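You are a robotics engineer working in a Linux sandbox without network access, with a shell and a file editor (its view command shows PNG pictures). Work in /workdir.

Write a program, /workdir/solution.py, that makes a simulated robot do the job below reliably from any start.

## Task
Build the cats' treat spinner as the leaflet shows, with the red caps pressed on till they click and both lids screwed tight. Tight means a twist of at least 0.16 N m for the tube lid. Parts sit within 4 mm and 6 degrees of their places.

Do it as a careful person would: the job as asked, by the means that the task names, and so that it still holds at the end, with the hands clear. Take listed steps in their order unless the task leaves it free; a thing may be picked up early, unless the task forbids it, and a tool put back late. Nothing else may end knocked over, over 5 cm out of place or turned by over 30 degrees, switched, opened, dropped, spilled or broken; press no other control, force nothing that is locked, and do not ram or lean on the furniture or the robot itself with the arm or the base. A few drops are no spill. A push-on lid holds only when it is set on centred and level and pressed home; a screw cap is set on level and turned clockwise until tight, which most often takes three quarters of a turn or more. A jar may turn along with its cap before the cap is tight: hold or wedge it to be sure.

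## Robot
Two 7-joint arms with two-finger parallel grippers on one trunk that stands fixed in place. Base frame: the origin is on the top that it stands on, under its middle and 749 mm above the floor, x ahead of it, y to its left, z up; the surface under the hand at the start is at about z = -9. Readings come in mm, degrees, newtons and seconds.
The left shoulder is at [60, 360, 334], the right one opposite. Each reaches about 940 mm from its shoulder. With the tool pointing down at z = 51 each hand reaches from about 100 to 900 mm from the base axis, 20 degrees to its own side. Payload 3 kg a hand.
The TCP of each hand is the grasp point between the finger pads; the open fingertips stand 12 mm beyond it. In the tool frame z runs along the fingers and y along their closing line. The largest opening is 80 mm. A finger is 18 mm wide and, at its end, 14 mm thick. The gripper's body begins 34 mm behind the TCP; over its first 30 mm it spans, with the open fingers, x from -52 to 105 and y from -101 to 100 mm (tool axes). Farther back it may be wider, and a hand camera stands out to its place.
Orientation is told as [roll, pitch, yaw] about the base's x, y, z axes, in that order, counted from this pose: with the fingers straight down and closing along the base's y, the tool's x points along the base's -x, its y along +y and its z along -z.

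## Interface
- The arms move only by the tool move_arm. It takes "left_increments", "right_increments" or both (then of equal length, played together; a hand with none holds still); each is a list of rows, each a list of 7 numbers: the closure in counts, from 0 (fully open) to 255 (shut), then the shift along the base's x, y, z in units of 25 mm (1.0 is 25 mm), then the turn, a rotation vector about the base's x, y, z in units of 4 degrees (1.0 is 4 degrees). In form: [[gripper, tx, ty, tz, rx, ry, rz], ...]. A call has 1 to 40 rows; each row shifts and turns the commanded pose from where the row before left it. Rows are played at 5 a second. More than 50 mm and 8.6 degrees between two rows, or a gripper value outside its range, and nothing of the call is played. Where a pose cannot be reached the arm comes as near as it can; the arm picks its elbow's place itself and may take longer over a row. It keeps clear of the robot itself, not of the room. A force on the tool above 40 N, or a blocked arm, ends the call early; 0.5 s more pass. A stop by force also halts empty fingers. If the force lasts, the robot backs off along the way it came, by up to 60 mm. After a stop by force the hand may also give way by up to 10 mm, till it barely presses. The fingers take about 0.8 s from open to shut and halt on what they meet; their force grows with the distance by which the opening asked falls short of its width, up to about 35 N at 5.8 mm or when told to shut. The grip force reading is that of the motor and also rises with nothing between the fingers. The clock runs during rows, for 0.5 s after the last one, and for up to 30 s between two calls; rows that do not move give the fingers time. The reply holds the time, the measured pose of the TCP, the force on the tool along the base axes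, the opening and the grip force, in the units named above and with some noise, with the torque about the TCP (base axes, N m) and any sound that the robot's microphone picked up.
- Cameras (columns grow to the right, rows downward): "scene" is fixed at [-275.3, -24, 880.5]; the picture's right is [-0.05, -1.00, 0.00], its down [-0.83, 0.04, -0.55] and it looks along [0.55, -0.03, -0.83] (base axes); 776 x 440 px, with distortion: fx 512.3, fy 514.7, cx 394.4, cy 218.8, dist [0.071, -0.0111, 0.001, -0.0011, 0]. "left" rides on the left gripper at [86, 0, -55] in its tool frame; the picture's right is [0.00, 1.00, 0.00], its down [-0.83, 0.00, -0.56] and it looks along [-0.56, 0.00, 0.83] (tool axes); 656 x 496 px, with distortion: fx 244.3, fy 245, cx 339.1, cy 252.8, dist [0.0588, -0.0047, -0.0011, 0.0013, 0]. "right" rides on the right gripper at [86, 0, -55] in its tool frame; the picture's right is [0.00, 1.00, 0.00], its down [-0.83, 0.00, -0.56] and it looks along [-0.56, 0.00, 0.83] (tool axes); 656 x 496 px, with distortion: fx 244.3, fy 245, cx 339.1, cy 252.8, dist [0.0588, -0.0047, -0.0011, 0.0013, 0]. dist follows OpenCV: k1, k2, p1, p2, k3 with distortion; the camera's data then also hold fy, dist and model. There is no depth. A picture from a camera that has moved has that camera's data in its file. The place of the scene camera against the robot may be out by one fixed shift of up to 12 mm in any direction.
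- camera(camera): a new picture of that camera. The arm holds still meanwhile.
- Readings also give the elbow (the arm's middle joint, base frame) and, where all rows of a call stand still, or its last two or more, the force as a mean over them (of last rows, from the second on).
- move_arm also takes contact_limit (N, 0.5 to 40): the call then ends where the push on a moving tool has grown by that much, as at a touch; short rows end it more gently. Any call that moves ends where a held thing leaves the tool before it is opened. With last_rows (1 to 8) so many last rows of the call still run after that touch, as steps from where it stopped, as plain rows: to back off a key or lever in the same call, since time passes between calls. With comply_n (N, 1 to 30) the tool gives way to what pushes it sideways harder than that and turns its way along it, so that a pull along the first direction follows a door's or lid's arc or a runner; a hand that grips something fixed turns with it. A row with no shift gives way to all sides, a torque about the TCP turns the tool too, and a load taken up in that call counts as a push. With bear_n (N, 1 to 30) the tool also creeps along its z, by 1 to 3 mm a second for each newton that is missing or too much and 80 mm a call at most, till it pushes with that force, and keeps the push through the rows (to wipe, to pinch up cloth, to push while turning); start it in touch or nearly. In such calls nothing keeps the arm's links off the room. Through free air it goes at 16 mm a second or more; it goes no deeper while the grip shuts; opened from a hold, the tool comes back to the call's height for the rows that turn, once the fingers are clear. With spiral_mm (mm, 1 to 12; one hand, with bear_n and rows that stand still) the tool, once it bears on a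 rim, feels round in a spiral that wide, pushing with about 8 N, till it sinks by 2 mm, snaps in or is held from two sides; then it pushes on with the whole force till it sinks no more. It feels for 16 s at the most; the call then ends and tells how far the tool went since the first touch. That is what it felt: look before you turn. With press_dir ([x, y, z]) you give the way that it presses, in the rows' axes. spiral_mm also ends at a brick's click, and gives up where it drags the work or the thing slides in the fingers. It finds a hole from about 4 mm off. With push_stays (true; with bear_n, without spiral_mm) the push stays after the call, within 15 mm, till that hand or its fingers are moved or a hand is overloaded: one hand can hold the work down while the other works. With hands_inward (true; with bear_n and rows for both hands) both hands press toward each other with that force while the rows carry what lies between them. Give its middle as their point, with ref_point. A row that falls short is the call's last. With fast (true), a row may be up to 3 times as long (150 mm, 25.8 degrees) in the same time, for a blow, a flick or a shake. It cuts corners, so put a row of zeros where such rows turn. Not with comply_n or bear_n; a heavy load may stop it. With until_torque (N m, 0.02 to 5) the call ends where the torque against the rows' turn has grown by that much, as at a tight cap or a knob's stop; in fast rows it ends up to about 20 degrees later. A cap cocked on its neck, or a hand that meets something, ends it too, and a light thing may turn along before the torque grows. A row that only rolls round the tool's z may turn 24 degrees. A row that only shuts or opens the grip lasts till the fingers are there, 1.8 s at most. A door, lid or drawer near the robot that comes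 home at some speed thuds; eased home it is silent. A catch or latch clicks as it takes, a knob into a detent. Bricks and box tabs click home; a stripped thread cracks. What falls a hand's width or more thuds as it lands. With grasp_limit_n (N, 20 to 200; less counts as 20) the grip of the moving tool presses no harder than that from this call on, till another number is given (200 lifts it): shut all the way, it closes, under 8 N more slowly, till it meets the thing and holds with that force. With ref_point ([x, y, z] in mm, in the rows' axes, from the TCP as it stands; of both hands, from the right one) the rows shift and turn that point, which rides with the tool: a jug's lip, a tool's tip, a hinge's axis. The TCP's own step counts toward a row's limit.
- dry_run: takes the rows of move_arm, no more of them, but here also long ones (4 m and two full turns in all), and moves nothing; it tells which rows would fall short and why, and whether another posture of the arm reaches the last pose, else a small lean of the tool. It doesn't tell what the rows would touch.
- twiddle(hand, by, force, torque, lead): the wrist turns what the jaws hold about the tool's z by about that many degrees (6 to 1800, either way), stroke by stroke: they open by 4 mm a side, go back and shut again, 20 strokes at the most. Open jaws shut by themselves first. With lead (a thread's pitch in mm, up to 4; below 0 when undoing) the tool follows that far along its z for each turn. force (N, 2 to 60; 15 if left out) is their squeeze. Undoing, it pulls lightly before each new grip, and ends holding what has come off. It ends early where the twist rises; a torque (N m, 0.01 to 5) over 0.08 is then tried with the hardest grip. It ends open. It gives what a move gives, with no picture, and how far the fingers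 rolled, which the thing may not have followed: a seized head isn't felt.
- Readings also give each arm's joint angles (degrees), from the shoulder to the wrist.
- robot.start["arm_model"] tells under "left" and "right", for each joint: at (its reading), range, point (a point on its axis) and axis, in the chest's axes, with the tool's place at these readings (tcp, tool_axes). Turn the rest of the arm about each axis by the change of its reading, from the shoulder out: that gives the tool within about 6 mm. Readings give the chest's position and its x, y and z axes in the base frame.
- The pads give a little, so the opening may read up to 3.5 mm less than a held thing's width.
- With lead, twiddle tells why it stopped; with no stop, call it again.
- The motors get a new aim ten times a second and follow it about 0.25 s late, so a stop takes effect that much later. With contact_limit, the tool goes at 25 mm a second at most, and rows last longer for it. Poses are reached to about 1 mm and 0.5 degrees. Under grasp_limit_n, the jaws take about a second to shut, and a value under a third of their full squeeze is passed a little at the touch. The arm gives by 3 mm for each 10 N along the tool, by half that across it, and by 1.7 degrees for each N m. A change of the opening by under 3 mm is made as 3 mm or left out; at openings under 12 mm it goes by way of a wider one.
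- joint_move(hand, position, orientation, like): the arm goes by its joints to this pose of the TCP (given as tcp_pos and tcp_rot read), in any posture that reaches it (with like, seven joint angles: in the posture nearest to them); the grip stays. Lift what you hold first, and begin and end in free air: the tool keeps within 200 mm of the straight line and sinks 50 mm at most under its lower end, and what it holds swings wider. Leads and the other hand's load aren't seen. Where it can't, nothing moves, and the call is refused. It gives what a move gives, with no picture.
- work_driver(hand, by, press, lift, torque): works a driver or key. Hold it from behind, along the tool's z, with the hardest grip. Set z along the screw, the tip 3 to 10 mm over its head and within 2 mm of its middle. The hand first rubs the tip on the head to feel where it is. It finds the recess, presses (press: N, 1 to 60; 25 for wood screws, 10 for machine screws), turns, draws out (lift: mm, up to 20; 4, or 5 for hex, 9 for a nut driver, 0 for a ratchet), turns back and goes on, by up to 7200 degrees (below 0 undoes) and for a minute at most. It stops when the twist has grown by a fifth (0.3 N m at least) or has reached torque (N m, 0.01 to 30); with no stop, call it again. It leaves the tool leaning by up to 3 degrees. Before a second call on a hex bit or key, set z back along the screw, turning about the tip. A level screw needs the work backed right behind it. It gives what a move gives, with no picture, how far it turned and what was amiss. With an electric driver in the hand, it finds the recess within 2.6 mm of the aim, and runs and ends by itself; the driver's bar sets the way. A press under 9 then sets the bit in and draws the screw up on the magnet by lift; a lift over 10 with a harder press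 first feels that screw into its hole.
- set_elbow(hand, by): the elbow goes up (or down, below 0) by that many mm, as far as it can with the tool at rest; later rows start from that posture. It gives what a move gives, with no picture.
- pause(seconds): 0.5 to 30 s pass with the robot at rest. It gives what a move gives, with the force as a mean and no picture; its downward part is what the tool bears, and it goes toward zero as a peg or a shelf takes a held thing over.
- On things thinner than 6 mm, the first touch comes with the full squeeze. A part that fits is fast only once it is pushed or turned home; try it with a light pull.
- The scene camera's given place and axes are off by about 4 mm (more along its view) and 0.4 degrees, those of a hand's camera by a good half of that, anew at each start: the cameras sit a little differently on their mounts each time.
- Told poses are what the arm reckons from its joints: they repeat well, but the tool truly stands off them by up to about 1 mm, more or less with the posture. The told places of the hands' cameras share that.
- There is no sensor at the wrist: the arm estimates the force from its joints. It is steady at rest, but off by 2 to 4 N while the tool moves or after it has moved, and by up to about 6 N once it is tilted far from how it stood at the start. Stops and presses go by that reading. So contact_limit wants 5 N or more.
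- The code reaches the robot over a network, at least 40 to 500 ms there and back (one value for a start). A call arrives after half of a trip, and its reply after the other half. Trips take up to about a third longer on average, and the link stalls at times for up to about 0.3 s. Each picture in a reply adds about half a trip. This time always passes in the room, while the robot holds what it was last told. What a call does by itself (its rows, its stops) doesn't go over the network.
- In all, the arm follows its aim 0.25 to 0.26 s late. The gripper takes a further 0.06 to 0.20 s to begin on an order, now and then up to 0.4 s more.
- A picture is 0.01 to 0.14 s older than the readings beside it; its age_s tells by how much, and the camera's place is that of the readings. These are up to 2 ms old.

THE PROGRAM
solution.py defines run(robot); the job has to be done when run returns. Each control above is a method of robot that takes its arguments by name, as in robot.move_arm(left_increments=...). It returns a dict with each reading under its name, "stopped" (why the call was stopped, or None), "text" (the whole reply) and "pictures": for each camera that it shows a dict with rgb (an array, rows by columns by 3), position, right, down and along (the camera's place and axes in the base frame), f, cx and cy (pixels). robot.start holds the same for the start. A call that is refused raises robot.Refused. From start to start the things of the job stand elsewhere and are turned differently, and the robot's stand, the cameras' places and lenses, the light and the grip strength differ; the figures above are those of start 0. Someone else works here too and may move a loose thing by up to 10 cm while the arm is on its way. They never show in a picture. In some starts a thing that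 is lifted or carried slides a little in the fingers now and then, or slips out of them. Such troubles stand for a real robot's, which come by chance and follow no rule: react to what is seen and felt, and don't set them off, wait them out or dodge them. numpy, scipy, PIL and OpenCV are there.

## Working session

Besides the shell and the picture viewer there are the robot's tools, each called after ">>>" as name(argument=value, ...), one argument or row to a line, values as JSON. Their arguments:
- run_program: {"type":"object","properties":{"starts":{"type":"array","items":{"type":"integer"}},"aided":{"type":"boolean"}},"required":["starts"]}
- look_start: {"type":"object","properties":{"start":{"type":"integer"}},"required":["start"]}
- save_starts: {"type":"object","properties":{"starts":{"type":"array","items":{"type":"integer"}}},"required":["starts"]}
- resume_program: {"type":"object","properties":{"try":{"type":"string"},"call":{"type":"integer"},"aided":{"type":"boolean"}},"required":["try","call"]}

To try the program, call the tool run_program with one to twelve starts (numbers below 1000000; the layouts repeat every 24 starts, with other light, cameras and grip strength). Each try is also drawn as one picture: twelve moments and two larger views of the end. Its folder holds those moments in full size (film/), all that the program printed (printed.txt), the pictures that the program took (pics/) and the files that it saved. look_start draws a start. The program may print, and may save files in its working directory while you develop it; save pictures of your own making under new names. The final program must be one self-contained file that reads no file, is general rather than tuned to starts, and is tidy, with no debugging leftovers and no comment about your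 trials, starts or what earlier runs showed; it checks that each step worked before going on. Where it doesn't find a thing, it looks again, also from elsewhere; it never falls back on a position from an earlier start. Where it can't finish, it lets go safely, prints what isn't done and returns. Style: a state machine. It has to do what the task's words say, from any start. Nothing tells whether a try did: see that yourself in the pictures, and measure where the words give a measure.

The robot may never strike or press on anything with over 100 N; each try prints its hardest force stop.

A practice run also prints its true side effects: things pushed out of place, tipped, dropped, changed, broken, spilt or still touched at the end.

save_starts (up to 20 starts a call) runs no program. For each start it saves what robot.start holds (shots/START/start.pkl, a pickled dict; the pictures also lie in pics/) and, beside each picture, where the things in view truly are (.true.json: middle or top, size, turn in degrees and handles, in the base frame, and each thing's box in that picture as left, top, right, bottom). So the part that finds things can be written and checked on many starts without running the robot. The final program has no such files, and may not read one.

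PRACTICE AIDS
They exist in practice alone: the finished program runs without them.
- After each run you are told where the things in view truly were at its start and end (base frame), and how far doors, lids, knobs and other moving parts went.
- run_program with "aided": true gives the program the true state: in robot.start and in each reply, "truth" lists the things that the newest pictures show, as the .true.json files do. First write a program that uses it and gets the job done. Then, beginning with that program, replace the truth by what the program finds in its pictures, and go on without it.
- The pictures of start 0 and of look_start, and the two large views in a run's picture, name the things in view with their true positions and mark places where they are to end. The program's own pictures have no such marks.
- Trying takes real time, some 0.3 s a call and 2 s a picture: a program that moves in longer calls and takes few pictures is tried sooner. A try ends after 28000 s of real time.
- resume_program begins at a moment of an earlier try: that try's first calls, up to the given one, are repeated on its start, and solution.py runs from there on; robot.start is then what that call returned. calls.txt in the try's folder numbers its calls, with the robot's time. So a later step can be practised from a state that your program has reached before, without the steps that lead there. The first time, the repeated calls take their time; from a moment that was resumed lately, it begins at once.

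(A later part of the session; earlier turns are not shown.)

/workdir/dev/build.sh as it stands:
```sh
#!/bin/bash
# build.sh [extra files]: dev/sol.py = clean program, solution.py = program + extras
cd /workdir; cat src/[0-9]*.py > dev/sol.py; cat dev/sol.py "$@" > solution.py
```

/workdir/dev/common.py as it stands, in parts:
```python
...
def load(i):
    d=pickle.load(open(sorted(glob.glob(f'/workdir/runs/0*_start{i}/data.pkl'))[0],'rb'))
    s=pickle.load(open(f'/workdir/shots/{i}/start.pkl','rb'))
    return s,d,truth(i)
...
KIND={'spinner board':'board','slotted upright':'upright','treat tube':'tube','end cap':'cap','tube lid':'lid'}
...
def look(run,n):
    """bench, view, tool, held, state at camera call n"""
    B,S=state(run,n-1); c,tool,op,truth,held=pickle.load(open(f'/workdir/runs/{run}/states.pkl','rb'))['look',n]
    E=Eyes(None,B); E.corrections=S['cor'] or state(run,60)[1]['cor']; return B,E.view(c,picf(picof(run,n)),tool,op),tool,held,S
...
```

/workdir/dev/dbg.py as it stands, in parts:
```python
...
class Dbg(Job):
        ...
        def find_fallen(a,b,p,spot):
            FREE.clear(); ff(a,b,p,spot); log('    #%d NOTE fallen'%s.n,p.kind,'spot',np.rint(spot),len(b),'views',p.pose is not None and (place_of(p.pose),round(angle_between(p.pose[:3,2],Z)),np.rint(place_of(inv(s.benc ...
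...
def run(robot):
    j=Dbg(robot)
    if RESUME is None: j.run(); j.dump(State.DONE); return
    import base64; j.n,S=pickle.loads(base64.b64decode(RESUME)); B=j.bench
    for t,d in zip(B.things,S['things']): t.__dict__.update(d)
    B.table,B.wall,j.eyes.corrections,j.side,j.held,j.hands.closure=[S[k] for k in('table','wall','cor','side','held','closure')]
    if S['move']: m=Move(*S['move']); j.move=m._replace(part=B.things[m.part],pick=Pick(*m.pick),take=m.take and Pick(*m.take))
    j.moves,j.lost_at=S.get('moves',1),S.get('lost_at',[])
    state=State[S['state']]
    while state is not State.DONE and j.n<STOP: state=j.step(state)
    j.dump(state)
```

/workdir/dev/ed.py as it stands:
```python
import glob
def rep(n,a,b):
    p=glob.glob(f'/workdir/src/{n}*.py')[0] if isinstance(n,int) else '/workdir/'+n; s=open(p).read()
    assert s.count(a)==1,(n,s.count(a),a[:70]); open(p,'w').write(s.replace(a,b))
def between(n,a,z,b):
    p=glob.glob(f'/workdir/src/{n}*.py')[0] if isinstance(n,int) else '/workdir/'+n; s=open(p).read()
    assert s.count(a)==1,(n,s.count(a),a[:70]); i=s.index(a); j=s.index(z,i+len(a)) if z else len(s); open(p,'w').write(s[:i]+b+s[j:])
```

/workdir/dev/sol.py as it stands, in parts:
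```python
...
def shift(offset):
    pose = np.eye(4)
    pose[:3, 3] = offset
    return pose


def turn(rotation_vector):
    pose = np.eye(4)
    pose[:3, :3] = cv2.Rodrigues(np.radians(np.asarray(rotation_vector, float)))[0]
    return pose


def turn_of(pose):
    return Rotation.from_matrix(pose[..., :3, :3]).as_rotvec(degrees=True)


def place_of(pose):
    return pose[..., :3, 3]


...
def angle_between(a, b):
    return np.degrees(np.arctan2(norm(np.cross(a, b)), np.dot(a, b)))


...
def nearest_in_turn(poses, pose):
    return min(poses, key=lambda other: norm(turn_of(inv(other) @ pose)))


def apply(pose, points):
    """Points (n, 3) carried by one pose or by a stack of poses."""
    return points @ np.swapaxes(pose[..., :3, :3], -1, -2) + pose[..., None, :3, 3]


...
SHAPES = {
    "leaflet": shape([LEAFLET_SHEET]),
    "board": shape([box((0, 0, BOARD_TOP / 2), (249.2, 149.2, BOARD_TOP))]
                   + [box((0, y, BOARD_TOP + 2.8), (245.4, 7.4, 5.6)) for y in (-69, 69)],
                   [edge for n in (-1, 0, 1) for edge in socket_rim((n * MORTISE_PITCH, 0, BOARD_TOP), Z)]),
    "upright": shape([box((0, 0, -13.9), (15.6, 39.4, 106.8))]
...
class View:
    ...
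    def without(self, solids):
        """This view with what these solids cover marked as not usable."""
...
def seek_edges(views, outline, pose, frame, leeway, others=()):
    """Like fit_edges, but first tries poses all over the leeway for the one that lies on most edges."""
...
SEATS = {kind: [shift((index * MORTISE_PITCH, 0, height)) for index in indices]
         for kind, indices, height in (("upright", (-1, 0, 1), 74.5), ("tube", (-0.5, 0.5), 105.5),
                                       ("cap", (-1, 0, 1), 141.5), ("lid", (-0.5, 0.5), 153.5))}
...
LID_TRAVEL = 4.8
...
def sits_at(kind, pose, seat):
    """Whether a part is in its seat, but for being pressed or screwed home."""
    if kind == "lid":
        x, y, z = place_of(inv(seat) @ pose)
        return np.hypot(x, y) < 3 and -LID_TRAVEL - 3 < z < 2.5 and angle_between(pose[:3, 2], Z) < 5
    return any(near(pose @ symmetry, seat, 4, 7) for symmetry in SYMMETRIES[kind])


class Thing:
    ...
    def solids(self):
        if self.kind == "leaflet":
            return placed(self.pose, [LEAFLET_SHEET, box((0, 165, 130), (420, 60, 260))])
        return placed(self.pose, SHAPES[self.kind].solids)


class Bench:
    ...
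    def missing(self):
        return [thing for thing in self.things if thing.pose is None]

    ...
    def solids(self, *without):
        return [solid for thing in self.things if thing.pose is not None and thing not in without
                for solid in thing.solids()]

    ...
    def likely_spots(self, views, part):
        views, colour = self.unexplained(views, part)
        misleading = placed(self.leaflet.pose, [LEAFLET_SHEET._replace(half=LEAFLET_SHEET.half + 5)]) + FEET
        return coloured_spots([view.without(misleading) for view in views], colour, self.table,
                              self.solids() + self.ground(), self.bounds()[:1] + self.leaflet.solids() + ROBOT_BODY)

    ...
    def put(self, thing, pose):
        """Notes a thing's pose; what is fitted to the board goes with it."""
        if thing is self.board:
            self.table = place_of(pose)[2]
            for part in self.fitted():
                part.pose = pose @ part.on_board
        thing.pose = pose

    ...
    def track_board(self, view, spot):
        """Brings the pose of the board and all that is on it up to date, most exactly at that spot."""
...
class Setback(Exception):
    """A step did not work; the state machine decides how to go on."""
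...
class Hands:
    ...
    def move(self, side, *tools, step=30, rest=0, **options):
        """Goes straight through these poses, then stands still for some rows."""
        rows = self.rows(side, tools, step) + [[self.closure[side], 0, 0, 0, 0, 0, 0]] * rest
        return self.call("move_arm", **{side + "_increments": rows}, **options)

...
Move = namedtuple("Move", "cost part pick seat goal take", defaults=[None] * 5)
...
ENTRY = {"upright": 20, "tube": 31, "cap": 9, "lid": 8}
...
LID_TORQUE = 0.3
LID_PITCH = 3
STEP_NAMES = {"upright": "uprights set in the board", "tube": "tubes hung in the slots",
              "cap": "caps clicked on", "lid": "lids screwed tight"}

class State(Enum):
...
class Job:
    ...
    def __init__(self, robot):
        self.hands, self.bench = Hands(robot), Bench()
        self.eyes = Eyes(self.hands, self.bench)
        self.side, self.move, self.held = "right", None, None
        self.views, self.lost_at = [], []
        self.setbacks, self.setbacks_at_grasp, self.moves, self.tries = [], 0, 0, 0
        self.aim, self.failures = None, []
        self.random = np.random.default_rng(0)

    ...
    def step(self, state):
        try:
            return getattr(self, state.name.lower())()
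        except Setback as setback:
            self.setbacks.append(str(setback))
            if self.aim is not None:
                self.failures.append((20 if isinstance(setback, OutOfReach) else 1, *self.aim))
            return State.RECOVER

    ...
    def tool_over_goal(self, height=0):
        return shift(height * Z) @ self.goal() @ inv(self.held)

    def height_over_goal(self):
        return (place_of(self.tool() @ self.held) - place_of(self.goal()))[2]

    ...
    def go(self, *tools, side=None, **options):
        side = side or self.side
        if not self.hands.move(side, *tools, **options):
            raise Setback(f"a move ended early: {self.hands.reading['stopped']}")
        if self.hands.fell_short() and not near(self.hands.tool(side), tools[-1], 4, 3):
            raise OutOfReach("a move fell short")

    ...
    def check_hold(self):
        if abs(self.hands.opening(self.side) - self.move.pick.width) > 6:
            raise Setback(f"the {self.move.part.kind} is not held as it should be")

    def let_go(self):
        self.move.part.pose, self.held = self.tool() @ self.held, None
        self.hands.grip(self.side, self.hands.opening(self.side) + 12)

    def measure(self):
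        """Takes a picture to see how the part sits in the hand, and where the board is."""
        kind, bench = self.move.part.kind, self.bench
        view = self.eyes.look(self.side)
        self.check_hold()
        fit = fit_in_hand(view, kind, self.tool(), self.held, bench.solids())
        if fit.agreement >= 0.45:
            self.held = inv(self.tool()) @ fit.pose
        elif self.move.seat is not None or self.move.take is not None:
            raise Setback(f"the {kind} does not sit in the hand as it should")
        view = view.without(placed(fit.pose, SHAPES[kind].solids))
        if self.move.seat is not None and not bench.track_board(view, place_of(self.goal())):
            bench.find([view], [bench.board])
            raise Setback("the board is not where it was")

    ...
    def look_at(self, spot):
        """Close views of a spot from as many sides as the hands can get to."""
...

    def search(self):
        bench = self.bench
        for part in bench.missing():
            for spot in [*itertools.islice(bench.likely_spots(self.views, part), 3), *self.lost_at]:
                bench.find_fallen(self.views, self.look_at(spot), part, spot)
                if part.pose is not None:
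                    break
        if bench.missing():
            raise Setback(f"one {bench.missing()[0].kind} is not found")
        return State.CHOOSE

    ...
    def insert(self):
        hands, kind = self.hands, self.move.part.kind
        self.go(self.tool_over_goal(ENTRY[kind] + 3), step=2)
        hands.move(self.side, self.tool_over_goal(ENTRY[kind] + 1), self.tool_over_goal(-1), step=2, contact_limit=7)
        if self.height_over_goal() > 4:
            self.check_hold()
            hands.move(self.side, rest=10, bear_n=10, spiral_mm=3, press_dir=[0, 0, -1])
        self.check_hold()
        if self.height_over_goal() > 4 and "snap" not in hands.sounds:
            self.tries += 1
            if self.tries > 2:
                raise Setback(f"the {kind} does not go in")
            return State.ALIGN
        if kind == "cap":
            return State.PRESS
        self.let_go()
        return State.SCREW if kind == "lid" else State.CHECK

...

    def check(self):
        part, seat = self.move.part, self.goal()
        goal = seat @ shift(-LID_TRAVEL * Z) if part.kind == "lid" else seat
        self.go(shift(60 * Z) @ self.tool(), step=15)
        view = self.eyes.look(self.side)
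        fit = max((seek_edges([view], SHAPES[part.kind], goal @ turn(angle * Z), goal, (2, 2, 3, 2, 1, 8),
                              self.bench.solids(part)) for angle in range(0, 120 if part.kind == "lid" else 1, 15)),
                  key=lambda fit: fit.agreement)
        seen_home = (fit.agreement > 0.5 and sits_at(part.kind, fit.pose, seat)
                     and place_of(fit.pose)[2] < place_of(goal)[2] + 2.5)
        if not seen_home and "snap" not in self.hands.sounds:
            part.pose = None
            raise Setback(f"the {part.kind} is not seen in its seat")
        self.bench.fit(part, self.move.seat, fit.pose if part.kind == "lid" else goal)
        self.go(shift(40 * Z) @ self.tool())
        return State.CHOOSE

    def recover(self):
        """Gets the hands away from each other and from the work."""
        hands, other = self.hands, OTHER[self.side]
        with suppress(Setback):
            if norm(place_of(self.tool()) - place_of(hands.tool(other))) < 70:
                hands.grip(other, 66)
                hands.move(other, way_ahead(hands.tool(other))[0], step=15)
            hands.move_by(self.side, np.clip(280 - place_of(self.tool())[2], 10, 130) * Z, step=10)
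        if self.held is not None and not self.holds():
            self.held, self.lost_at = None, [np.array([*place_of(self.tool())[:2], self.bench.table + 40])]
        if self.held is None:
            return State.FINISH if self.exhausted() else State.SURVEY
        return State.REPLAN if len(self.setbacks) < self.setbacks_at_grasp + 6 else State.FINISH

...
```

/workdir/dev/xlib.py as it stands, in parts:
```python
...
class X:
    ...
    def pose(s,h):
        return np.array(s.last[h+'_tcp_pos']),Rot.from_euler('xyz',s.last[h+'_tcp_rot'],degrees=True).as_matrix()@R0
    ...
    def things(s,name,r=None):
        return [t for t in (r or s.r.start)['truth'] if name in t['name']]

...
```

```bash
cd /workdir/dev && grep -h "FINAL truth" ../runs/03[0-4]_*/log.txt | cut -c1-150; cat > t54.py <<'E'
from common import *
import re
for d in sorted(sum([glob.glob(f'/workdir/runs/{r}_start*') for r in sys.argv[1:]],[])):
    run=d.split('/')[-1]; A=pickle.load(open(d+'/states.pkl','rb'))
    ks=sorted(k for k in A if isinstance(k,int))
    for k in ks:
        if A[k]['state']!='CHECK': continue
        n=min(j[1] for j in A if isinstance(j,tuple) and j[0]=='look' and j[1]>k)
        B,v,tool,held,S=look(run,n); p=B.things[S['move'][1]]; kind=p.kind
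        if kind!='lid': continue
        m=Move(*S['move']); g=lambda: B.board.pose@SEATS[kind][m.seat]
        b0=B.board.pose; ok=B.track_board(v.without(p.solids()),place_of(g())); goal=g()@shift(-LID_TRAVEL*Z)
        fit = max((seek_edges([v], SHAPES[kind], goal @ turn(angle * Z), goal, (2, 3, 3, 4, 1, 8),B.solids(p)) for angle in range(0, 120, 15)),key=lambda fit: fit.agreement)
        T=A['look',n][3]; L=min([t for t in T if KIND.get(t['name'])=='lid'],key=lambda t:norm(t['centre']-place_of(goal))); b=[t for t in T if KIND.get(t['name'])=='board'][0]
        P=shift(b['centre']-16.5*Z)@turn(b['yaw']*Z); P=nearest_in_turn([P,P@turn(180*Z)],b0)
        D=inv(goal)@fit.pose
        print(run,n,ok,place_of(B.board.pose)-place_of(b0),'%.2f'%fit.agreement,place_of(D),'tilt %.1f'%angle_between(fit.pose[:3,2],Z),'true',apply(inv(P@SEATS[kind][m.seat]),np.array([L['centre']]))[0]+LID_TRAVEL*Z,L['tilt'])
E
python t54.py 033 034
```

```text
FINAL truth u 0.0/0/1 u 1.2/0/1 u 0.2/0/0 t 1.5/1/0 t 0.6/2/1 c 1.2/0/1 c 174.2/0/6 c 0.0/0/1 l 2.7/2/0 l 1.4/1/0
FINAL truth u 0.9/0/0 u 0.3/0/0 u 0.0/0/0 t 0.9/0/0 t 0.1/0/0 c 0.9/0/0 c 0.0/0/0 c 166.9/0/33 l 199.7/0/0 l 321.3/0/0
FINAL truth u 1.1/0/0 u 0.3/0/0 u 0.0/0/0 t 0.9/0/0 t 0.1/1/0 c 1.1/0/0 c 0.0/0/0 c 0.3/0/0 l 0.2/1/0 l 0.9/0/0
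FINAL truth u 0.8/0/0 u 0.2/0/0 u 0.0/0/0 t 0.4/0/1 t 1.2/0/0 c 0.0/0/0 c 0.2/0/0 c 0.8/0/0 l 1.4/0/0 l 0.9/0/0
FINAL truth u 0.7/0/0 u 0.0/0/0 u 0.8/0/0 t 1.0/0/0 t 0.4/0/0 c 0.7/0/0 c 0.8/0/0 c 0.0/0/0 l 0.9/0/0 l 1.3/0/0
FINAL truth u 1.1/0/0 u 1.0/0/0 u 1.2/0/0 t 0.9/0/0 t 0.5/0/0 c 1.1/0/0 c 1.0/0/0 c 1.2/0/0 l 1.0/0/0 l 1.2/0/0
FINAL truth u 0.0/0/0 u 0.7/0/0 u 0.4/0/1 t 0.3/0/0 t 1.1/0/1 c 0.0/0/0 c 0.4/0/1 c 1.3/0/1 l 0.4/0/0 l 1.1/0/0
FINAL truth u 0.3/0/0 u 0.0/0/0 u 1.0/0/0 t 0.6/1/0 t 0.8/0/-1 c 1.0/0/0 c 0.0/0/0 c 0.3/0/0 l 1.0/1/0 l 1.1/0/0
FINAL truth u 0.2/0/0 u 0.0/0/0 u 1.2/0/0 t 0.6/0/0 t 1.0/0/1 c 0.2/0/0 c 1.2/0/0 c 0.0/0/0 l 1.0/0/0 l 0.9/0/0
FINAL truth u 0.0/0/1 u 1.1/0/0 u 0.6/0/1 t 0.6/3/0 t 0.6/0/1 c 0.0/0/1 c 0.6/0/0 c 1.1/0/0 l 1.0/0/0 l 2.1/3/0
FINAL truth u 0.0/0/0 u 0.8/0/0 u 0.2/0/0 t 0.1/1/0 t 0.1/1/0 c 0.2/0/0 c 0.8/0/0 c 0.0/0/0 l 1.3/1/0 l 0.8/1/0
FINAL truth u 1.2/0/0 u 0.0/0/0 u 0.5/0/0 t 0.3/1/0 t 0.7/0/-1 c 0.5/0/0 c 1.2/0/0 c 0.0/0/0 l 1.1/0/0 l 1.3/1/0
FINAL truth u 0.0/0/0 u 0.8/0/0 u 0.8/0/0 t 0.4/0/0 t 0.8/0/0 c 0.8/0/1 c 0.8/0/0 c 0.0/0/1 l 1.1/0/0 l 0.9/0/0
FINAL truth u 0.0/0/0 u 1.1/0/0 u 1.0/0/0 t 0.4/0/0 t 1.1/0/0 c 1.0/0/0 c 1.1/0/0 c 0.0/0/0 l 1.3/0/0 l 0.9/0/0
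FINAL truth u 0.0/0/1 u 0.9/0/1 u 0.9/0/0 t 1.4/0/0 t 0.1/0/1 c 0.9/0/1 c 0.0/0/1 c 0.9/0/1 l 1.6/0/0 l 0.8/0/0
FINAL truth u 1.0/0/0 u 0.8/0/0 u 1.3/1/0 t 1.7/0/0 t 1.3/0/0 c 1.9/1/0 c 1.3/0/0 c 1.4/0/0 l 124.2/167/0 l 1.5/0/0
FINAL truth u 0.0/0/0 u 0.9/0/0 u 0.2/0/0 t 1.5/0/0 t 0.6/0/0 c 1.0/0/0 c 1.4/0/0 c 1.0/0/0 l 1.7/0/0 l 1.0/0/0
033_start100 438 True [-0.55 -0.01 -0.58] 0.89 [-1.11  0.51 -0.46] tilt 0.6 true [ 0.05 -0.13 -0.2 ] 1
033_start100 490 True [ 0.16 -0.26 -0.45] 0.94 [ 1.43  0.04 -0.65] tilt 0.6 true [ 0.72 -0.51 -0.2 ] 0
033_start101 297 True [-0.35  0.1   0.29] 0.89 [-0.75 -0.2   0.1 ] tilt 0.4 true [-0.92 -0.05  0.8 ] 0
033_start101 349 True [-0.73 -0.25 -0.26] 0.78 [ 0.86  0.05 -0.09] tilt 0.2 true [-0.37  0.17  0.8 ] 0
033_start102 567 True [-0.44 -0.54  0.54] 0.96 [ 1.32  0.57 -0.28] tilt 0.9 true [ 0.11 -0.36  0.8 ] 0
033_start102 625 True [ 0.37 -0.23  0.36] 0.93 [ 0.93  0.06 -0.59] tilt 0.9 true [ 0.18 -1.02  0.8 ] 0
033_start103 390 True [0.04 0.38 0.19] 0.95 [-0.01  1.53 -0.23] tilt 2.8 true [-0.06  0.81  0.8 ] 2
033_start103 463 True [-0.9   0.66 -0.33] 0.91 [-0.97  0.08  0.03] tilt 0.2 true [-0.82 -0.34  0.8 ] 0
033_start104 361 True [-0.26 -0.35  0.34] 0.89 [-1.48 -1.23 -0.36] tilt 1.6 true [-0.11 -0.32 -0.2 ] 1
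033_start104 410 True [ 0.19  0.02 -0.19] 0.88 [-1.44 -0.47 -0.54] tilt 0.5 true [-0.73  0.85 -0.2 ] 0
033_start105 359 True [0.04 0.15 0.01] 0.92 [-0.98 -0.37 -0.37] tilt 0.1 true [-0.52 -0.29  0.8 ] 0
033_start105 408 True [ 0.11 -0.13 -0.14] 0.93 [-2.02 -0.26 -0.9 ] tilt 0.4 true [-0.39  0.71  0.8 ] 0
034_start106 404 True [-0.   -0.07  0.02] 0.94 [-0.84 -0.1  -0.57] tilt 1.0 true [0.11 0.32 0.8 ] 0
034_start106 477 True [0.27 0.04 0.01] 0.93 [-1.89 -0.14 -0.66] tilt 0.9 true [ 0.41 -0.15  0.8 ] 0
034_start107 394 True [-0.12  0.54  0.16] 0.93 [-1.14 -0.48 -0.8 ] tilt 0.9 true [-0.59 -0.9   0.8 ] 1
034_start107 446 True [ 0.09 -0.04  0.14] 0.83 [ 1.41  0.34 -0.91] tilt 0.5 true [-0.05 -0.55  0.8 ] 0
034_start108 292 True [0.4  0.24 0.63] 0.94 [-0.67  0.23 -0.75] tilt 1.2 true [-0.1  -0.02  0.8 ] 1
034_start108 347 True [-0.03 -0.4  -0.33] 0.85 [ 2.48  0.13 -0.91] tilt 0.8 true [0.1  0.02 0.8 ] 1
034_start109 295 True [ 0.09 -0.22 -0.18] 0.94 [ 0.97  0.19 -0.17] tilt 0.6 true [-0.2   0.17  0.8 ] 0
034_start109 354 True [-0.25 -0.12 -0.04] 0.91 [-1.12 -0.29 -0.85] tilt 0.8 true [-0.58  0.44  0.8 ] 0
034_start110 393 True [ 0.17  0.05 -0.2 ] 0.92 [ 1.82 -1.97 -0.16] tilt 2.9 true [ 0.77 -1.89  0.8 ] 2
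034_start110 454 True [ 0.23  1.26 -0.29] 0.92 [ 1.24  0.19 -0.21] tilt 1.0 true [-0.99 -0.29  0.8 ] 0
034_start110 505 True [ 0.45  0.25 -0.32] 0.92 [ 1.71  0.44 -0.8 ] tilt 0.6 true [0.1  0.74 0.8 ] 0
034_start111 334 True [ 0.28 -0.22  0.33] 0.93 [ 1.76  0.16 -0.73] tilt 0.7 true [ 0.99 -0.33  0.8 ] 0
034_start111 408 True [ 1.14 -0.58  0.8 ] 0.96 [ 3.2   0.24 -1.03] tilt 0.5 true [1.01 0.4  0.8 ] 0
034_start112 607 True [0.18 0.04 0.34] 0.91 [-1.3  -0.66 -0.49] tilt 1.2 true [-0.1  -0.95  0.8 ] 1
034_start112 660 True [ 0.65 -0.2  -0.3 ] 0.95 [ 0.63 -0.57 -0.01] tilt 0.8 true [ 0.05 -0.04  0.8 ] 0
034_start113 368 True [ 0.26  0.03 -0.3 ] 0.95 [ 1.45  0.6  -0.26] tilt 0.9 true [0.46 0.51 0.8 ] 0
034_start114 358 True [ 0.62  0.77 -0.22] 0.64 [-1.77  0.51  0.11] tilt 1.0 true [-1.    0.61  0.8 ] 1
034_start114 431 True [ 0.   -0.01 -0.05] 0.63 [-1.55 -0.28 -0.19] tilt 0.4 true [-0.4  -0.39  0.8 ] 0
```

```bash
cd /workdir/dev && ./L 034_start107 | grep -B8 -A3 "not seen in its seat" | cut -c1-200; cat > t55.py <<'E'
from common import *
import re
for d in sorted(sum([glob.glob(f'/workdir/runs/{r}_start*') for r in sys.argv[1:]],[])):
    run=d.split('/')[-1]; A=pickle.load(open(d+'/states.pkl','rb'))
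    ks=sorted(k for k in A if isinstance(k,int))
    for k in ks:
        if A[k]['state']!='CHECK': continue
        n=min(j[1] for j in A if isinstance(j,tuple) and j[0]=='look' and j[1]>k)
        B,v,tool,held,S=look(run,n); p=B.things[S['move'][1]]; kind=p.kind
        if kind=='lid': continue
        m=Move(*S['move']); g=lambda: B.board.pose@SEATS[kind][m.seat]@m.goal
        off=(place_of(p.pose)-place_of(g()))*(1,1,0)
        b0=B.board.pose; B.put(B.board,shift(off)@b0); ok=B.track_board(v.without(p.solids()),place_of(g())); goal=g()
        fit = seek_edges([v], SHAPES[kind], goal, goal, (2, 2, 3, 2, 1, 2),B.solids(p))
        T=A['look',n][3]; L=min([t for t in T if KIND.get(t['name'])==kind],key=lambda t:norm(t['centre']-place_of(goal)))
        D=inv(goal)@fit.pose; e=place_of(goal)-L['centre']
        if not ok or norm(e)>2.5 or norm(off)>2.5 or fit.agreement<.65 or norm(place_of(D))>2.5 or norm(turn_of(D))>3: print(run,n,kind,ok,off[:2],place_of(B.board.pose)-place_of(b0),'%.2f'%fit.agreement,fit.count,place_of(D),turn_of(D),'err',e,L['tilt'])
E
python t55.py 033 034
```

```text
 #88 loose upright ([0.6, 0.8, -0.1]), 0.1) err[0.8 -0.5 -1.2] tilt90
 #91 loose upright ([-0.5, 0.2, -0.1]), -0.2) err[0.3 -0.3 -1.2] tilt90
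 #92 mv [545.4 -404.6 5.8] F [3.3 -3.6 2.7] o 56.3
 #98 held [0.8 0.3 0.3] [-0. -0.5 -0.2] ag ['0.96/120', '0.90/134'] err[-0.3 -1. -1.2] tilt0 board [-0.1 -0.1 -0.2] err[0.2 -0.5 -0.6] tilt0
 #100 mv [428.2 -36. 130.1] F [3.2 -2. 0.3] o 40.0 h 26.9
 #102 held [0.1 -0.3 -0.4] [0.1 -0. 0.1] ag ['0.93/121', '0.96/137'] err[-0.6 -0.5 -0.2] tilt0 board [0.1 0.1 0.3] err[0.2 -0.3 -0.3] tilt0
 #104 mv [428. -37.1 121.4] F [-0.5 -3. 0. ] o 40.0 h 18.2 ["touch
 #105 mv [432.5 -42.3 103.3] F [-5.6 -2.9 10.3] o 40.0 h 0.2 ['went: [4.4, -5.4, 0.0]']
#109 215s CHECK (3) 0.27/126 [0.5 -0.6 -0.5] [0.7 0.3 -0.6] err[-3.8 4.7 -0.3] tilt0 SETBACK the upright is not seen in its seat
 NOTE review forgot ['board']
#133 247s SURVEY (36) -8.5 (39, np.int64(635)) ['0.87', '0.84']
 #155 NOTE fallen upright spot [429. -44. 36.] 6 views ([426.1, -46.4, 64.8]), 0, [0., -0., 73.])) err[0.1 -0.4 -0.2] tilt0 ['0.78/1016']
033_start100 81 upright True [-0.11  0.14] [ 0.89 -0.48  0.08] 0.85 115 [1.18 0.23 0.54] [-0.17 -0.13  3.67] err [ 0.94 -0.5  -0.95] 0
033_start101 77 upright True [-2.77 -0.58] [ 0.21 -0.23 -0.32] 0.81 110 [0.11 0.17 0.16] [ 0.22 -0.4   2.44] err [-0.32 -0.52 -0.92] 0
033_start101 127 tube True [0.48 0.16] [-0.42 -0.2   0.01] 0.57 200 [ 0.86  0.13 -0.67] [0.48 0.4  3.15] err [-0.3  -0.37  0.04] 1
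033_start102 427 cap True [ 1.75 -2.74] [ 0.48 -1.05  0.36] 0.97 70 [-0.24  0.01 -0.21] [ 0.16  0.58 -0.  ] err [-0.41  0.42  0.38] 1
033_start104 312 cap True [ 1.02 -2.4 ] [-0.55  0.38 -0.03] 0.98 65 [ 0.59 -0.25 -0.43] [ 0.17  0.47 -0.18] err [-0.89  0.75 -0.39] 0
034_start107 109 upright True [ 3.8  -5.55] [ 2.91 -5.55 -0.09] 0.87 118 [-0.56  0.2   0.75] [ 0.04 -0.58  2.01] err [-0.85 -0.88 -0.4 ] 0
034_start110 177 upright True [ 2.72 -3.13] [ 2.72 -3.13  0.  ] 0.94 105 [-2.26  0.03 -1.03] [-0.2  -0.74  0.24] err [ 1.91 -4.03  0.47] 0
034_start110 258 cap True [ 0.7  -2.64] [ 0.52 -1.83 -0.58] 0.94 70 [0.16 0.02 0.41] [-0.35  0.41  0.28] err [-0.19 -0.62 -0.66] 1
034_start110 290 cap True [ 1.17 -2.76] [-0.3   0.28 -0.16] 0.94 70 [0.43 0.2  0.1 ] [-0.05  0.1  -0.31] err [ 0.49  0.07 -0.38] 0
034_start111 125 upright True [ 0.27 -0.11] [-1.26  0.27  0.16] 0.77 96 [-1.49  0.37 -0.17] [ 0.16 -0.8   1.89] err [-2.6  -0.67  0.29] 0
034_start112 92 upright True [0.96 0.49] [-0.28  1.07 -0.16] 0.14 142 [0.88 2.28 1.78] [-0.84  0.04 -0.86] err [ -0.18 -11.55  38.53] 90
034_start113 53 upright True [ 0.19 -0.5 ] [ 0.17 -1.24  0.6 ] 0.82 112 [-0.65  0.3  -0.45] [ 0.53 -0.44 -0.51] err [ 1.96 -2.65  1.7 ] 0
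034_start114 149 tube True [ 0.29 -0.68] [-0.62  0.53  0.03] 0.58 201 [-1.15  0.44 -0.63] [ 0.47 -0.45  2.69] err [-0.58  0.76  0.45] 0
034_start114 198 tube True [-0.27 -0.02] [-0.14 -0.39  0.07] 0.64 207 [ 0.86 -0.01  0.01] [-0.16 -0.57 -1.49] err [-0.22 -0.35  0.82] 0
```

```bash
cd /workdir/dev && cat > e.py <<'E'
from ed import *
rep(55,"return np.hypot(x, y) < 3 and -LID_TRAVEL - 3 < z < 2.5 and angle_between(pose[:3, 2], Z) < 5",
       "return np.hypot(x, y) < 5.5 and -LID_TRAVEL - 3 < z < 2 and angle_between(pose[:3, 2], Z) < 7")
rep(80,'''LID_PITCH = 3
''','''LID_PITCH = 3
MOST_SWING = 2.4
''')
rep(80,"self.views, self.lost_at = [], []","self.views, self.searched, self.lost_at = [], [], None")
rep(80,'''            if self.aim is not None:
                self.failures''','''            if self.move is not None and state not in (State.SURVEY, State.SEARCH, State.CHOOSE):
                self.lost_at = np.array([*place_of(self.tool())[:2], self.bench.table + 40])
            if self.aim is not None:
                self.failures''')
rep(80,"self.held, self.lost_at = None, [np.array([*place_of(self.tool())[:2], self.bench.table + 40])]","self.held = None")
between(80,'''    def search(self):
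''','''        if bench.missing():
            raise''','''    def spot_to_search(self, views, part):
        """The likeliest spot for a lost part, or None. Spots that were searched in vain come later."""
        ranked = [(rank + 4 * sum(norm(spot - other) < 40 for other in self.searched), spot)
                  for rank, spot in enumerate(itertools.islice(self.bench.likely_spots(views, part), 10))]
        return min(ranked, key=first)[1] if ranked else None

    def search(self):
        bench, views = self.bench, self.views
        for part, attempt in itertools.product(bench.missing(), range(4)):
            if part.pose is None:
                spot = self.lost_at if attempt == 2 else self.spot_to_search(views, part)
                if spot is not None:
                    close_views = self.look_at(spot)
                    bench.find_fallen(self.views, close_views, part, spot)
                    views = self.views + close_views
                    self.searched = self.searched + [spot] if part.pose is None else []
''')
rep(80,'''        hands.move(self.side, self.tool_over_goal(ENTRY[kind] + 1), self.tool_over_goal(-1), step=2, contact_limit=7)
        if self.height_over_goal() > 4:
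            self.check_hold()
            hands.move(self.side, rest=10, bear_n=10, spiral_mm=3, press_dir=[0, 0, -1])
        self.check_hold()
        if self.height_over_goal() > 4 and "snap" not in hands.sounds:
''','''        hands.move(self.side, self.tool_over_goal(ENTRY[kind] + 1), self.tool_over_goal(-1), step=2, contact_limit=7)
        if not self.is_down():
            hands.move(self.side, self.tool_over_goal(-1), step=1, contact_limit=7)
        if not self.is_down():
            hands.move(self.side, rest=10, bear_n=10, spiral_mm=3, press_dir=[0, 0, -1])
        if not self.is_down():
''')
rep(80,'''    def let_go(self):
''','''    def is_down(self):
        """Whether the held part has gone as deep into its seat as it goes without force."""
        self.check_hold()
        return "snap" in self.hands.sounds or self.height_over_goal() < (1.7 if self.move.part.kind == "lid" else 4)

    def let_go(self):
''')
between(80,'''    def check(self):
''','''        self.bench.fit(part, self.move.seat''','''    def check(self):
        """Looks at the part in its seat. A tube that is left swung aside is set straight by its lid."""
        bench, part, at_part = self.bench, self.move.part, self.tool()
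        self.go(shift(60 * Z) @ at_part, step=15)
        view = self.eyes.look(self.side)
        bench.put(bench.board, shift((place_of(part.pose) - place_of(self.goal())) * (1, 1, 0)) @ bench.board.pose)
        bench.track_board(view.without(part.solids()), place_of(self.goal()))
        goal = self.goal() @ shift(-LID_TRAVEL * Z * (part.kind == "lid"))
        fit = max((seek_edges([view], SHAPES[part.kind], goal @ turn(angle * Z), goal,
                              (2, 3, 3, 4, 1, 8) if part.kind == "lid" else (2, 2, 3, 2, 1, 2), bench.solids(part))
                   for angle in range(0, 120 if part.kind == "lid" else 1, 15)), key=lambda fit: fit.agreement)
        _, aside, above = place_of(inv(goal) @ fit.pose)
        seen_home = fit.agreement > 0.42 and above < 2.5 and sits_at(part.kind, fit.pose, self.goal())
        if not seen_home and "snap" not in self.hands.sounds:
            part.pose = None
            raise Setback(f"the {part.kind} is not seen in its seat")
        if part.kind == "lid" and abs(aside) > MOST_SWING and self.tries < 3:
            self.tries += 1
            self.go(at_part, step=10, contact_limit=10)
            return State.SCREW
''')
rep(80,"        self.bench.fit(part, self.move.seat, fit.pose","        bench.fit(part, self.move.seat, fit.pose")
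rep(80,"if fit.agreement >= 0.45:\n            self.held","if fit.agreement >= 0.5:\n            self.held")
rep('dev/dbg.py',"S.get('lost_at',[])","S.get('lost_at')")
E
python e.py; grep -n "move.goal\|goal @ inv(symmetry)" ../src/*.py
```

```text
../src/70_planning.py:212:                        best = Move(cost + pick.cost, part, pick, seat, goal @ inv(symmetry))
../src/70_planning.py:349:                    best = min(best, Move(cost, part, pick, seat, goal @ inv(symmetry)), key=first)
../src/80_job.py:84:            return move.goal
../src/80_job.py:85:        return self.bench.board.pose @ SEATS[move.part.kind][move.seat] @ move.goal
../src/80_job.py:286:        self.go(shift((place_of(move.goal) - place_of(part.pose)) * (1, 1, 0)) @ self.tool(),
../src/80_job.py:288:        part.pose = move.goal
```

```bash
cd /workdir && dev/build.sh dev/dbg.py && python -c "import solution"
```

```text
(no output)
```

>>> run_program(
  starts=[115],
  aided=true,
)

```text
start 115: the program ran to its end; ended at 748 s after 355 calls; force stops 0; side effects: none; picture: runs/036_start115/film.png
truly, at the start (base frame, mm): spinner board middle [350.0, -190.0, 8.0], turned 26.0 degrees; slotted upright middle [118.0, 126.0, 0.0], turned 20.0 degrees; slotted upright middle [147.0, 3.0, 0.0], turned 44.0 degrees; slotted upright middle [261.0, -1.0, 0.0], turned 68.0 degrees; treat tube middle [458.0, -358.0, 39.0], turned 109.0 degrees; treat tube middle [708.0, -395.0, 39.0], turned 56.0 degrees; end cap middle [296.0, 198.0, 0.0], turned 139.0 degrees; end cap middle [356.0, 249.0, 0.0], turned 140.0 degrees; end cap middle [463.0, -24.0, 0.0], turned 43.0 degrees; tube lid middle [516.0, -262.0, 0.0], turned -72.0 degrees; tube lid middle [619.0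, -334.0, 0.0], turned 54.0 degrees; leaflet middle [760.0, -111.0, 124.0], turned -48.0 degrees
truly, at the end (base frame, mm): spinner board middle [350.0, -190.0, 8.0], turned 26.0 degrees; slotted upright middle [420.0, -155.0, 66.0], turned -154.0 degrees; slotted upright middle [350.0, -190.0, 66.0], turned -154.0 degrees; slotted upright middle [280.0, -224.0, 66.0], turned -154.0 degrees; treat tube middle [315.0, -207.0, 97.0], turned -154.0 degrees; treat tube middle [385.0, -172.0, 97.0], turned 26.0 degrees; end cap middle [420.0, -155.0, 133.0], turned 26.0 degrees; end cap middle [280.0, -224.0, 133.0], turned 26.0 degrees; end cap middle [350.0, -190.0, 133.0], turned -154.0 degrees; tube lid middle [315.0, -207.0, 141.0], turned 176.0 degrees; tube lid middle [385.0, -172.0, 141.0], turned -155.0 degrees
```

>>> run_program(
  starts=[116,117,118,119,120,121,122,123],
  aided=true,
)

```text
start 116: the program ran to its end; ended at 934 s after 379 calls; force stops 0; side effects: none; picture: runs/037_start116/film.png
truly, at the start (base frame, mm): spinner board middle [315.0, -172.0, 8.0], turned -14.0 degrees; slotted upright middle [282.0, 219.0, 0.0], turned 10.0 degrees; slotted upright middle [393.0, 123.0, 0.0], turned -3.0 degrees; slotted upright middle [411.0, 22.0, 0.0], turned 18.0 degrees; treat tube middle [526.0, -62.0, 39.0], turned -29.0 degrees; treat tube middle [319.0, -468.0, 39.0], turned 138.0 degrees; end cap middle [689.0, 131.0, 0.0], turned -170.0 degrees; end cap middle [510.0, 253.0, 0.0], turned 167.0 degrees; end cap middle [276.0, 102.0, 0.0], turned 94.0 degrees; tube lid middle [449.0, -458.0, 0.0], turned 139.0 degrees; tube lid middle [444.0, -364.0, 0.0], turned 92.0 degrees; leaflet middle [687.0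, -345.0, 124.0], turned -70.0 degrees
truly, at the end (base frame, mm): spinner board middle [315.0, -172.0, 8.0], turned -14.0 degrees; slotted upright middle [315.0, -172.0, 66.0], turned 166.0 degrees; slotted upright middle [240.0, -153.0, 66.0], turned 166.0 degrees; slotted upright middle [391.0, -191.0, 66.0], turned 166.0 degrees; treat tube middle [353.0, -182.0, 97.0], turned -14.0 degrees; treat tube middle [277.0, -162.0, 97.0], turned 166.0 degrees; end cap middle [315.0, -172.0, 133.0], turned 166.0 degrees; end cap middle [391.0, -191.0, 133.0], turned 166.0 degrees; end cap middle [240.0, -153.0, 133.0], turned 166.0 degrees; tube lid middle [353.0, -180.0, 141.0], turned 75.0 degrees; tube lid middle [277.0, -162.0, 141.0], turned -73.0 degrees

start 117: the program ran to its end; ended at 843 s after 379 calls; force stops 0; side effects: none; picture: runs/037_start117/film.png
truly, at the start (base frame, mm): spinner board middle [257.0, -142.0, 13.0], turned 0.0 degrees; slotted upright middle [307.0, 174.0, 5.0], turned 10.0 degrees; slotted upright middle [353.0, 106.0, 5.0], turned 4.0 degrees; slotted upright middle [467.0, -26.0, 5.0], turned 8.0 degrees; treat tube middle [511.0, -396.0, 44.0], turned 14.0 degrees; treat tube middle [400.0, -289.0, 44.0], turned 61.0 degrees; end cap middle [612.0, -132.0, 5.0], turned -179.0 degrees; end cap middle [466.0, 103.0, 5.0], turned 21.0 degrees; end cap middle [637.0, 95.0, 5.0], turned 145.0 degrees; tube lid middle [545.0, -197.0, 5.0], turned -52.0 degrees; tube lid middle [572.0, -572.0, 5.0], turned -116.0 degrees; leaflet middle [790.0, -439.0, 129.0], turned -74.0 degrees
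truly, at the end (base frame, mm): spinner board middle [257.0, -142.0, 13.0], turned 0.0 degrees; slotted upright middle [257.0, -142.0, 71.0], turned -180.0 degrees; slotted upright middle [335.0, -142.0, 71.0], turned -180.0 degrees; slotted upright middle [179.0, -142.0, 71.0], turned -180.0 degrees; treat tube middle [218.0, -142.0, 102.0], turned 0.0 degrees; treat tube middle [297.0, -142.0, 102.0], turned 0.0 degrees; end cap middle [257.0, -142.0, 138.0], turned 0.0 degrees; end cap middle [179.0, -142.0, 138.0], turned 180.0 degrees; end cap middle [335.0, -142.0, 138.0], turned -180.0 degrees; tube lid middle [297.0, -142.0, 146.0], turned 90.0 degrees; tube lid middle [218.0, -142.0, 146.0], turned 31.0 degrees

start 118: the program ran to its end; ended at 825 s after 367 calls; force stops 0; side effects: none; picture: runs/037_start118/film.png
truly, at the start (base frame, mm): spinner board middle [277.0, -172.0, 7.0], turned -17.0 degrees; slotted upright middle [344.0, 269.0, -2.0], turned -1.0 degrees; slotted upright middle [392.0, 176.0, -2.0], turned 11.0 degrees; slotted upright middle [326.0, 32.0, -2.0], turned -29.0 degrees; treat tube middle [394.0, -466.0, 38.0], turned -36.0 degrees; treat tube middle [556.0, -432.0, 38.0], turned 119.0 degrees; end cap middle [560.0, 213.0, -1.0], turned 49.0 degrees; end cap middle [630.0, 210.0, -1.0], turned -158.0 degrees; end cap middle [449.0, 59.0, -1.0], turned 172.0 degrees; tube lid middle [476.0, -117.0, -2.0], turned -99.0 degrees; tube lid middle [506.0, -279.0, -2.0], turned 114.0 degrees; leaflet middle [705.0, -348.0, 123.0], turned -89.0 degrees
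truly, at the end (base frame, mm): spinner board middle [277.0, -172.0, 7.0], turned -18.0 degrees; slotted upright middle [351.0, -196.0, 65.0], turned 163.0 degrees; slotted upright middle [277.0, -172.0, 65.0], turned 163.0 degrees; slotted upright middle [203.0, -149.0, 65.0], turned 162.0 degrees; treat tube middle [315.0, -184.0, 96.0], turned -18.0 degrees; treat tube middle [239.0, -160.0, 96.0], turned -17.0 degrees; end cap middle [277.0, -172.0, 132.0], turned -18.0 degrees; end cap middle [351.0, -196.0, 132.0], turned 162.0 degrees; end cap middle [203.0, -149.0, 132.0], turned -17.0 degrees; tube lid middle [315.0, -184.0, 139.0], turned -107.0 degrees; tube lid middle [240.0, -160.0, 139.0], turned -47.0 degrees

start 119: the program ran to its end; ended at 821 s after 348 calls; force stops 0; side effects: none; picture: runs/037_start119/film.png
truly, at the start (base frame, mm): spinner board middle [446.0, -186.0, 7.0], turned 116.0 degrees; slotted upright middle [309.0, 182.0, -1.0], turned 4.0 degrees; slotted upright middle [367.0, 123.0, -1.0], turned 6.0 degrees; slotted upright middle [413.0, 22.0, -1.0], turned 48.0 degrees; treat tube middle [480.0, -414.0, 38.0], turned -163.0 degrees; treat tube middle [476.0, -549.0, 38.0], turned -112.0 degrees; end cap middle [257.0, 283.0, -1.0], turned -42.0 degrees; end cap middle [498.0, 170.0, -1.0], turned 130.0 degrees; end cap middle [600.0, -119.0, -1.0], turned -4.0 degrees; tube lid middle [217.0, -170.0, -1.0], turned 49.0 degrees; tube lid middle [363.0, -465.0, -1.0], turned -71.0 degrees; leaflet middle [770.0, -409.0, 124.0], turned -78.0 degrees
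truly, at the end (base frame, mm): spinner board middle [446.0, -186.0, 7.0], turned 116.0 degrees; slotted upright middle [412.0, -116.0, 65.0], turned 116.0 degrees; slotted upright middle [480.0, -256.0, 65.0], turned 116.0 degrees; slotted upright middle [446.0, -187.0, 65.0], turned 116.0 degrees; treat tube middle [428.0, -152.0, 96.0], turned -64.0 degrees; treat tube middle [463.0, -221.0, 96.0], turned -63.0 degrees; end cap middle [480.0, -256.0, 133.0], turned -64.0 degrees; end cap middle [412.0, -116.0, 133.0], turned 116.0 degrees; end cap middle [446.0, -187.0, 133.0], turned 116.0 degrees; tube lid middle [429.0, -152.0, 140.0], turned -34.0 degrees; tube lid middle [463.0, -221.0, 140.0], turned -94.0 degrees

start 120: the program ran to its end; ended at 872 s after 411 calls; force stops 0; side effects: none; picture: runs/037_start120/film.png
truly, at the start (base frame, mm): spinner board middle [242.0, -165.0, 7.0], turned 41.0 degrees; slotted upright middle [27.0, 163.0, -1.0], turned 39.0 degrees; slotted upright middle [102.0, 99.0, -1.0], turned 33.0 degrees; slotted upright middle [227.0, -12.0, -1.0], turned 51.0 degrees; treat tube middle [528.0, -273.0, 38.0], turned 129.0 degrees; treat tube middle [377.0, -439.0, 38.0], turned 174.0 degrees; end cap middle [415.0, 170.0, -1.0], turned 28.0 degrees; end cap middle [439.0, 10.0, -1.0], turned 21.0 degrees; end cap middle [157.0, 259.0, -1.0], turned -109.0 degrees; tube lid middle [457.0, -87.0, -1.0], turned 143.0 degrees; tube lid middle [345.0, -299.0, -1.0], turned 43.0 degrees; leaflet middle [736.0, -177.0, 124.0], turned -52.0 degrees
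truly, at the end (base frame, mm): spinner board middle [243.0, -166.0, 7.0], turned 40.0 degrees; slotted upright middle [302.0, -115.0, 65.0], turned -140.0 degrees; slotted upright middle [243.0, -166.0, 65.0], turned -140.0 degrees; slotted upright middle [183.0, -216.0, 65.0], turned -140.0 degrees; treat tube middle [272.0, -140.0, 96.0], turned 40.0 degrees; treat tube middle [213.0, -191.0, 96.0], turned -139.0 degrees; end cap middle [302.0, -115.0, 133.0], turned -140.0 degrees; end cap middle [243.0, -166.0, 133.0], turned -140.0 degrees; end cap middle [183.0, -216.0, 133.0], turned -140.0 degrees; tube lid middle [273.0, -140.0, 140.0], turned 160.0 degrees; tube lid middle [213.0, -191.0, 140.0], turned -80.0 degrees

start 121: the program ran to its end; ended at 771 s after 368 calls; force stops 0; side effects: none; picture: runs/037_start121/film.png
truly, at the start (base frame, mm): spinner board middle [461.0, -145.0, 12.0], turned -69.0 degrees; slotted upright middle [180.0, 178.0, 3.0], turned -14.0 degrees; slotted upright middle [337.0, 115.0, 3.0], turned 4.0 degrees; slotted upright middle [261.0, -87.0, 3.0], turned 25.0 degrees; treat tube middle [413.0, -370.0, 43.0], turned -92.0 degrees; treat tube middle [482.0, -557.0, 43.0], turned 73.0 degrees; end cap middle [585.0, 181.0, 4.0], turned -65.0 degrees; end cap middle [393.0, 309.0, 4.0], turned 15.0 degrees; end cap middle [331.0, 311.0, 4.0], turned 119.0 degrees; tube lid middle [556.0, -411.0, 3.0], turned 28.0 degrees; tube lid middle [278.0, -278.0, 3.0], turned -171.0 degrees; leaflet middle [742.0, -372.0, 128.0], turned -72.0 degrees
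truly, at the end (base frame, mm): spinner board middle [462.0, -145.0, 12.0], turned -69.0 degrees; slotted upright middle [462.0, -145.0, 70.0], turned 111.0 degrees; slotted upright middle [433.0, -72.0, 70.0], turned 112.0 degrees; slotted upright middle [490.0, -218.0, 70.0], turned 111.0 degrees; treat tube middle [476.0, -180.0, 101.0], turned -68.0 degrees; treat tube middle [447.0, -108.0, 101.0], turned 112.0 degrees; end cap middle [462.0, -145.0, 137.0], turned -68.0 degrees; end cap middle [433.0, -72.0, 137.0], turned 112.0 degrees; end cap middle [490.0, -218.0, 137.0], turned 111.0 degrees; tube lid middle [475.0, -181.0, 145.0], turned -68.0 degrees; tube lid middle [448.0, -108.0, 145.0], turned 142.0 degrees

start 122: the program ran to its end; ended at 839 s after 369 calls; force stops 0; side effects: none; picture: runs/037_start122/film.png
truly, at the start (base frame, mm): spinner board middle [347.0, -117.0, 12.0], turned -53.0 degrees; slotted upright middle [138.0, 203.0, 4.0], turned 22.0 degrees; slotted upright middle [218.0, 144.0, 4.0], turned 33.0 degrees; slotted upright middle [147.0, -3.0, 4.0], turned 38.0 degrees; treat tube middle [399.0, -346.0, 43.0], turned 62.0 degrees; treat tube middle [447.0, -426.0, 43.0], turned 6.0 degrees; end cap middle [315.0, 135.0, 4.0], turned 108.0 degrees; end cap middle [444.0, -51.0, 4.0], turned 42.0 degrees; end cap middle [276.0, 283.0, 4.0], turned -106.0 degrees; tube lid middle [266.0, -305.0, 4.0], turned 121.0 degrees; tube lid middle [503.0, -290.0, 4.0], turned -132.0 degrees; leaflet middle [744.0, -209.0, 128.0], turned -54.0 degrees
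truly, at the end (base frame, mm): spinner board middle [348.0, -117.0, 12.0], turned -53.0 degrees; slotted upright middle [394.0, -180.0, 70.0], turned 127.0 degrees; slotted upright middle [301.0, -55.0, 70.0], turned 127.0 degrees; slotted upright middle [348.0, -118.0, 70.0], turned 127.0 degrees; treat tube middle [371.0, -149.0, 101.0], turned 127.0 degrees; treat tube middle [324.0, -86.0, 101.0], turned 127.0 degrees; end cap middle [301.0, -55.0, 137.0], turned 127.0 degrees; end cap middle [394.0, -180.0, 137.0], turned 127.0 degrees; end cap middle [348.0, -118.0, 137.0], turned -53.0 degrees; tube lid middle [371.0, -149.0, 145.0], turned 67.0 degrees; tube lid middle [324.0, -86.0, 145.0], turned 66.0 degrees

start 123: the program ran to its end; ended at 909 s after 387 calls; force stops 0; side effects: none; picture: runs/037_start123/film.png
truly, at the start (base frame, mm): spinner board middle [386.0, -156.0, 11.0], turned -49.0 degrees; slotted upright middle [102.0, 108.0, 2.0], turned 50.0 degrees; slotted upright middle [149.0, 60.0, 2.0], turned 44.0 degrees; slotted upright middle [176.0, -74.0, 2.0], turned 33.0 degrees; treat tube middle [354.0, -350.0, 42.0], turned 162.0 degrees; treat tube middle [703.0, -384.0, 42.0], turned 165.0 degrees; end cap middle [320.0, 8.0, 3.0], turned 149.0 degrees; end cap middle [242.0, 196.0, 3.0], turned -89.0 degrees; end cap middle [216.0, -156.0, 3.0], turned -75.0 degrees; tube lid middle [237.0, -273.0, 3.0], turned -132.0 degrees; tube lid middle [653.0, -468.0, 3.0], turned 60.0 degrees; leaflet middle [733.0, -167.0, 127.0], turned -45.0 degrees
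truly, at the end (base frame, mm): spinner board middle [386.0, -156.0, 11.0], turned -49.0 degrees; slotted upright middle [437.0, -215.0, 69.0], turned 131.0 degrees; slotted upright middle [335.0, -97.0, 69.0], turned 131.0 degrees; slotted upright middle [386.0, -156.0, 69.0], turned 131.0 degrees; treat tube middle [412.0, -185.0, 100.0], turned 131.0 degrees; treat tube middle [361.0, -127.0, 100.0], turned -49.0 degrees; end cap middle [335.0, -97.0, 136.0], turned -49.0 degrees; end cap middle [437.0, -215.0, 136.0], turned -49.0 degrees; end cap middle [386.0, -156.0, 136.0], turned -49.0 degrees; tube lid middle [361.0, -127.0, 144.0], turned -171.0 degrees; tube lid middle [412.0, -185.0, 144.0], turned -44.0 degrees
```

```bash
cd /workdir; dev/S 036; dev/S 037 | head -70
```

```text
== 036_start115: 0 refusals FINAL fitted 10 setbacks 0 moves 10 worst 1.2/0/0
== 037_start116: 0 refusals FINAL fitted 10 setbacks 0 moves 11 worst 1.7/3/0
== 037_start117: 0 refusals FINAL fitted 10 setbacks 0 moves 11 worst 1.3/0/0
== 037_start118: 0 refusals FINAL fitted 10 setbacks 0 moves 11 worst 1.1/0/1
== 037_start119: 0 refusals FINAL fitted 10 setbacks 0 moves 10 worst 1.4/1/0
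== 037_start120: 0 refusals FINAL fitted 10 setbacks 0 moves 13 worst 1.5/0/0
== 037_start121: 0 refusals FINAL fitted 10 setbacks 0 moves 11 worst 1.4/1/1
== 037_start122: 0 refusals FINAL fitted 10 setbacks 0 moves 11 worst 1.3/0/0
== 037_start123: 0 refusals FINAL fitted 10 setbacks 0 moves 12 worst 1.1/0/0
```

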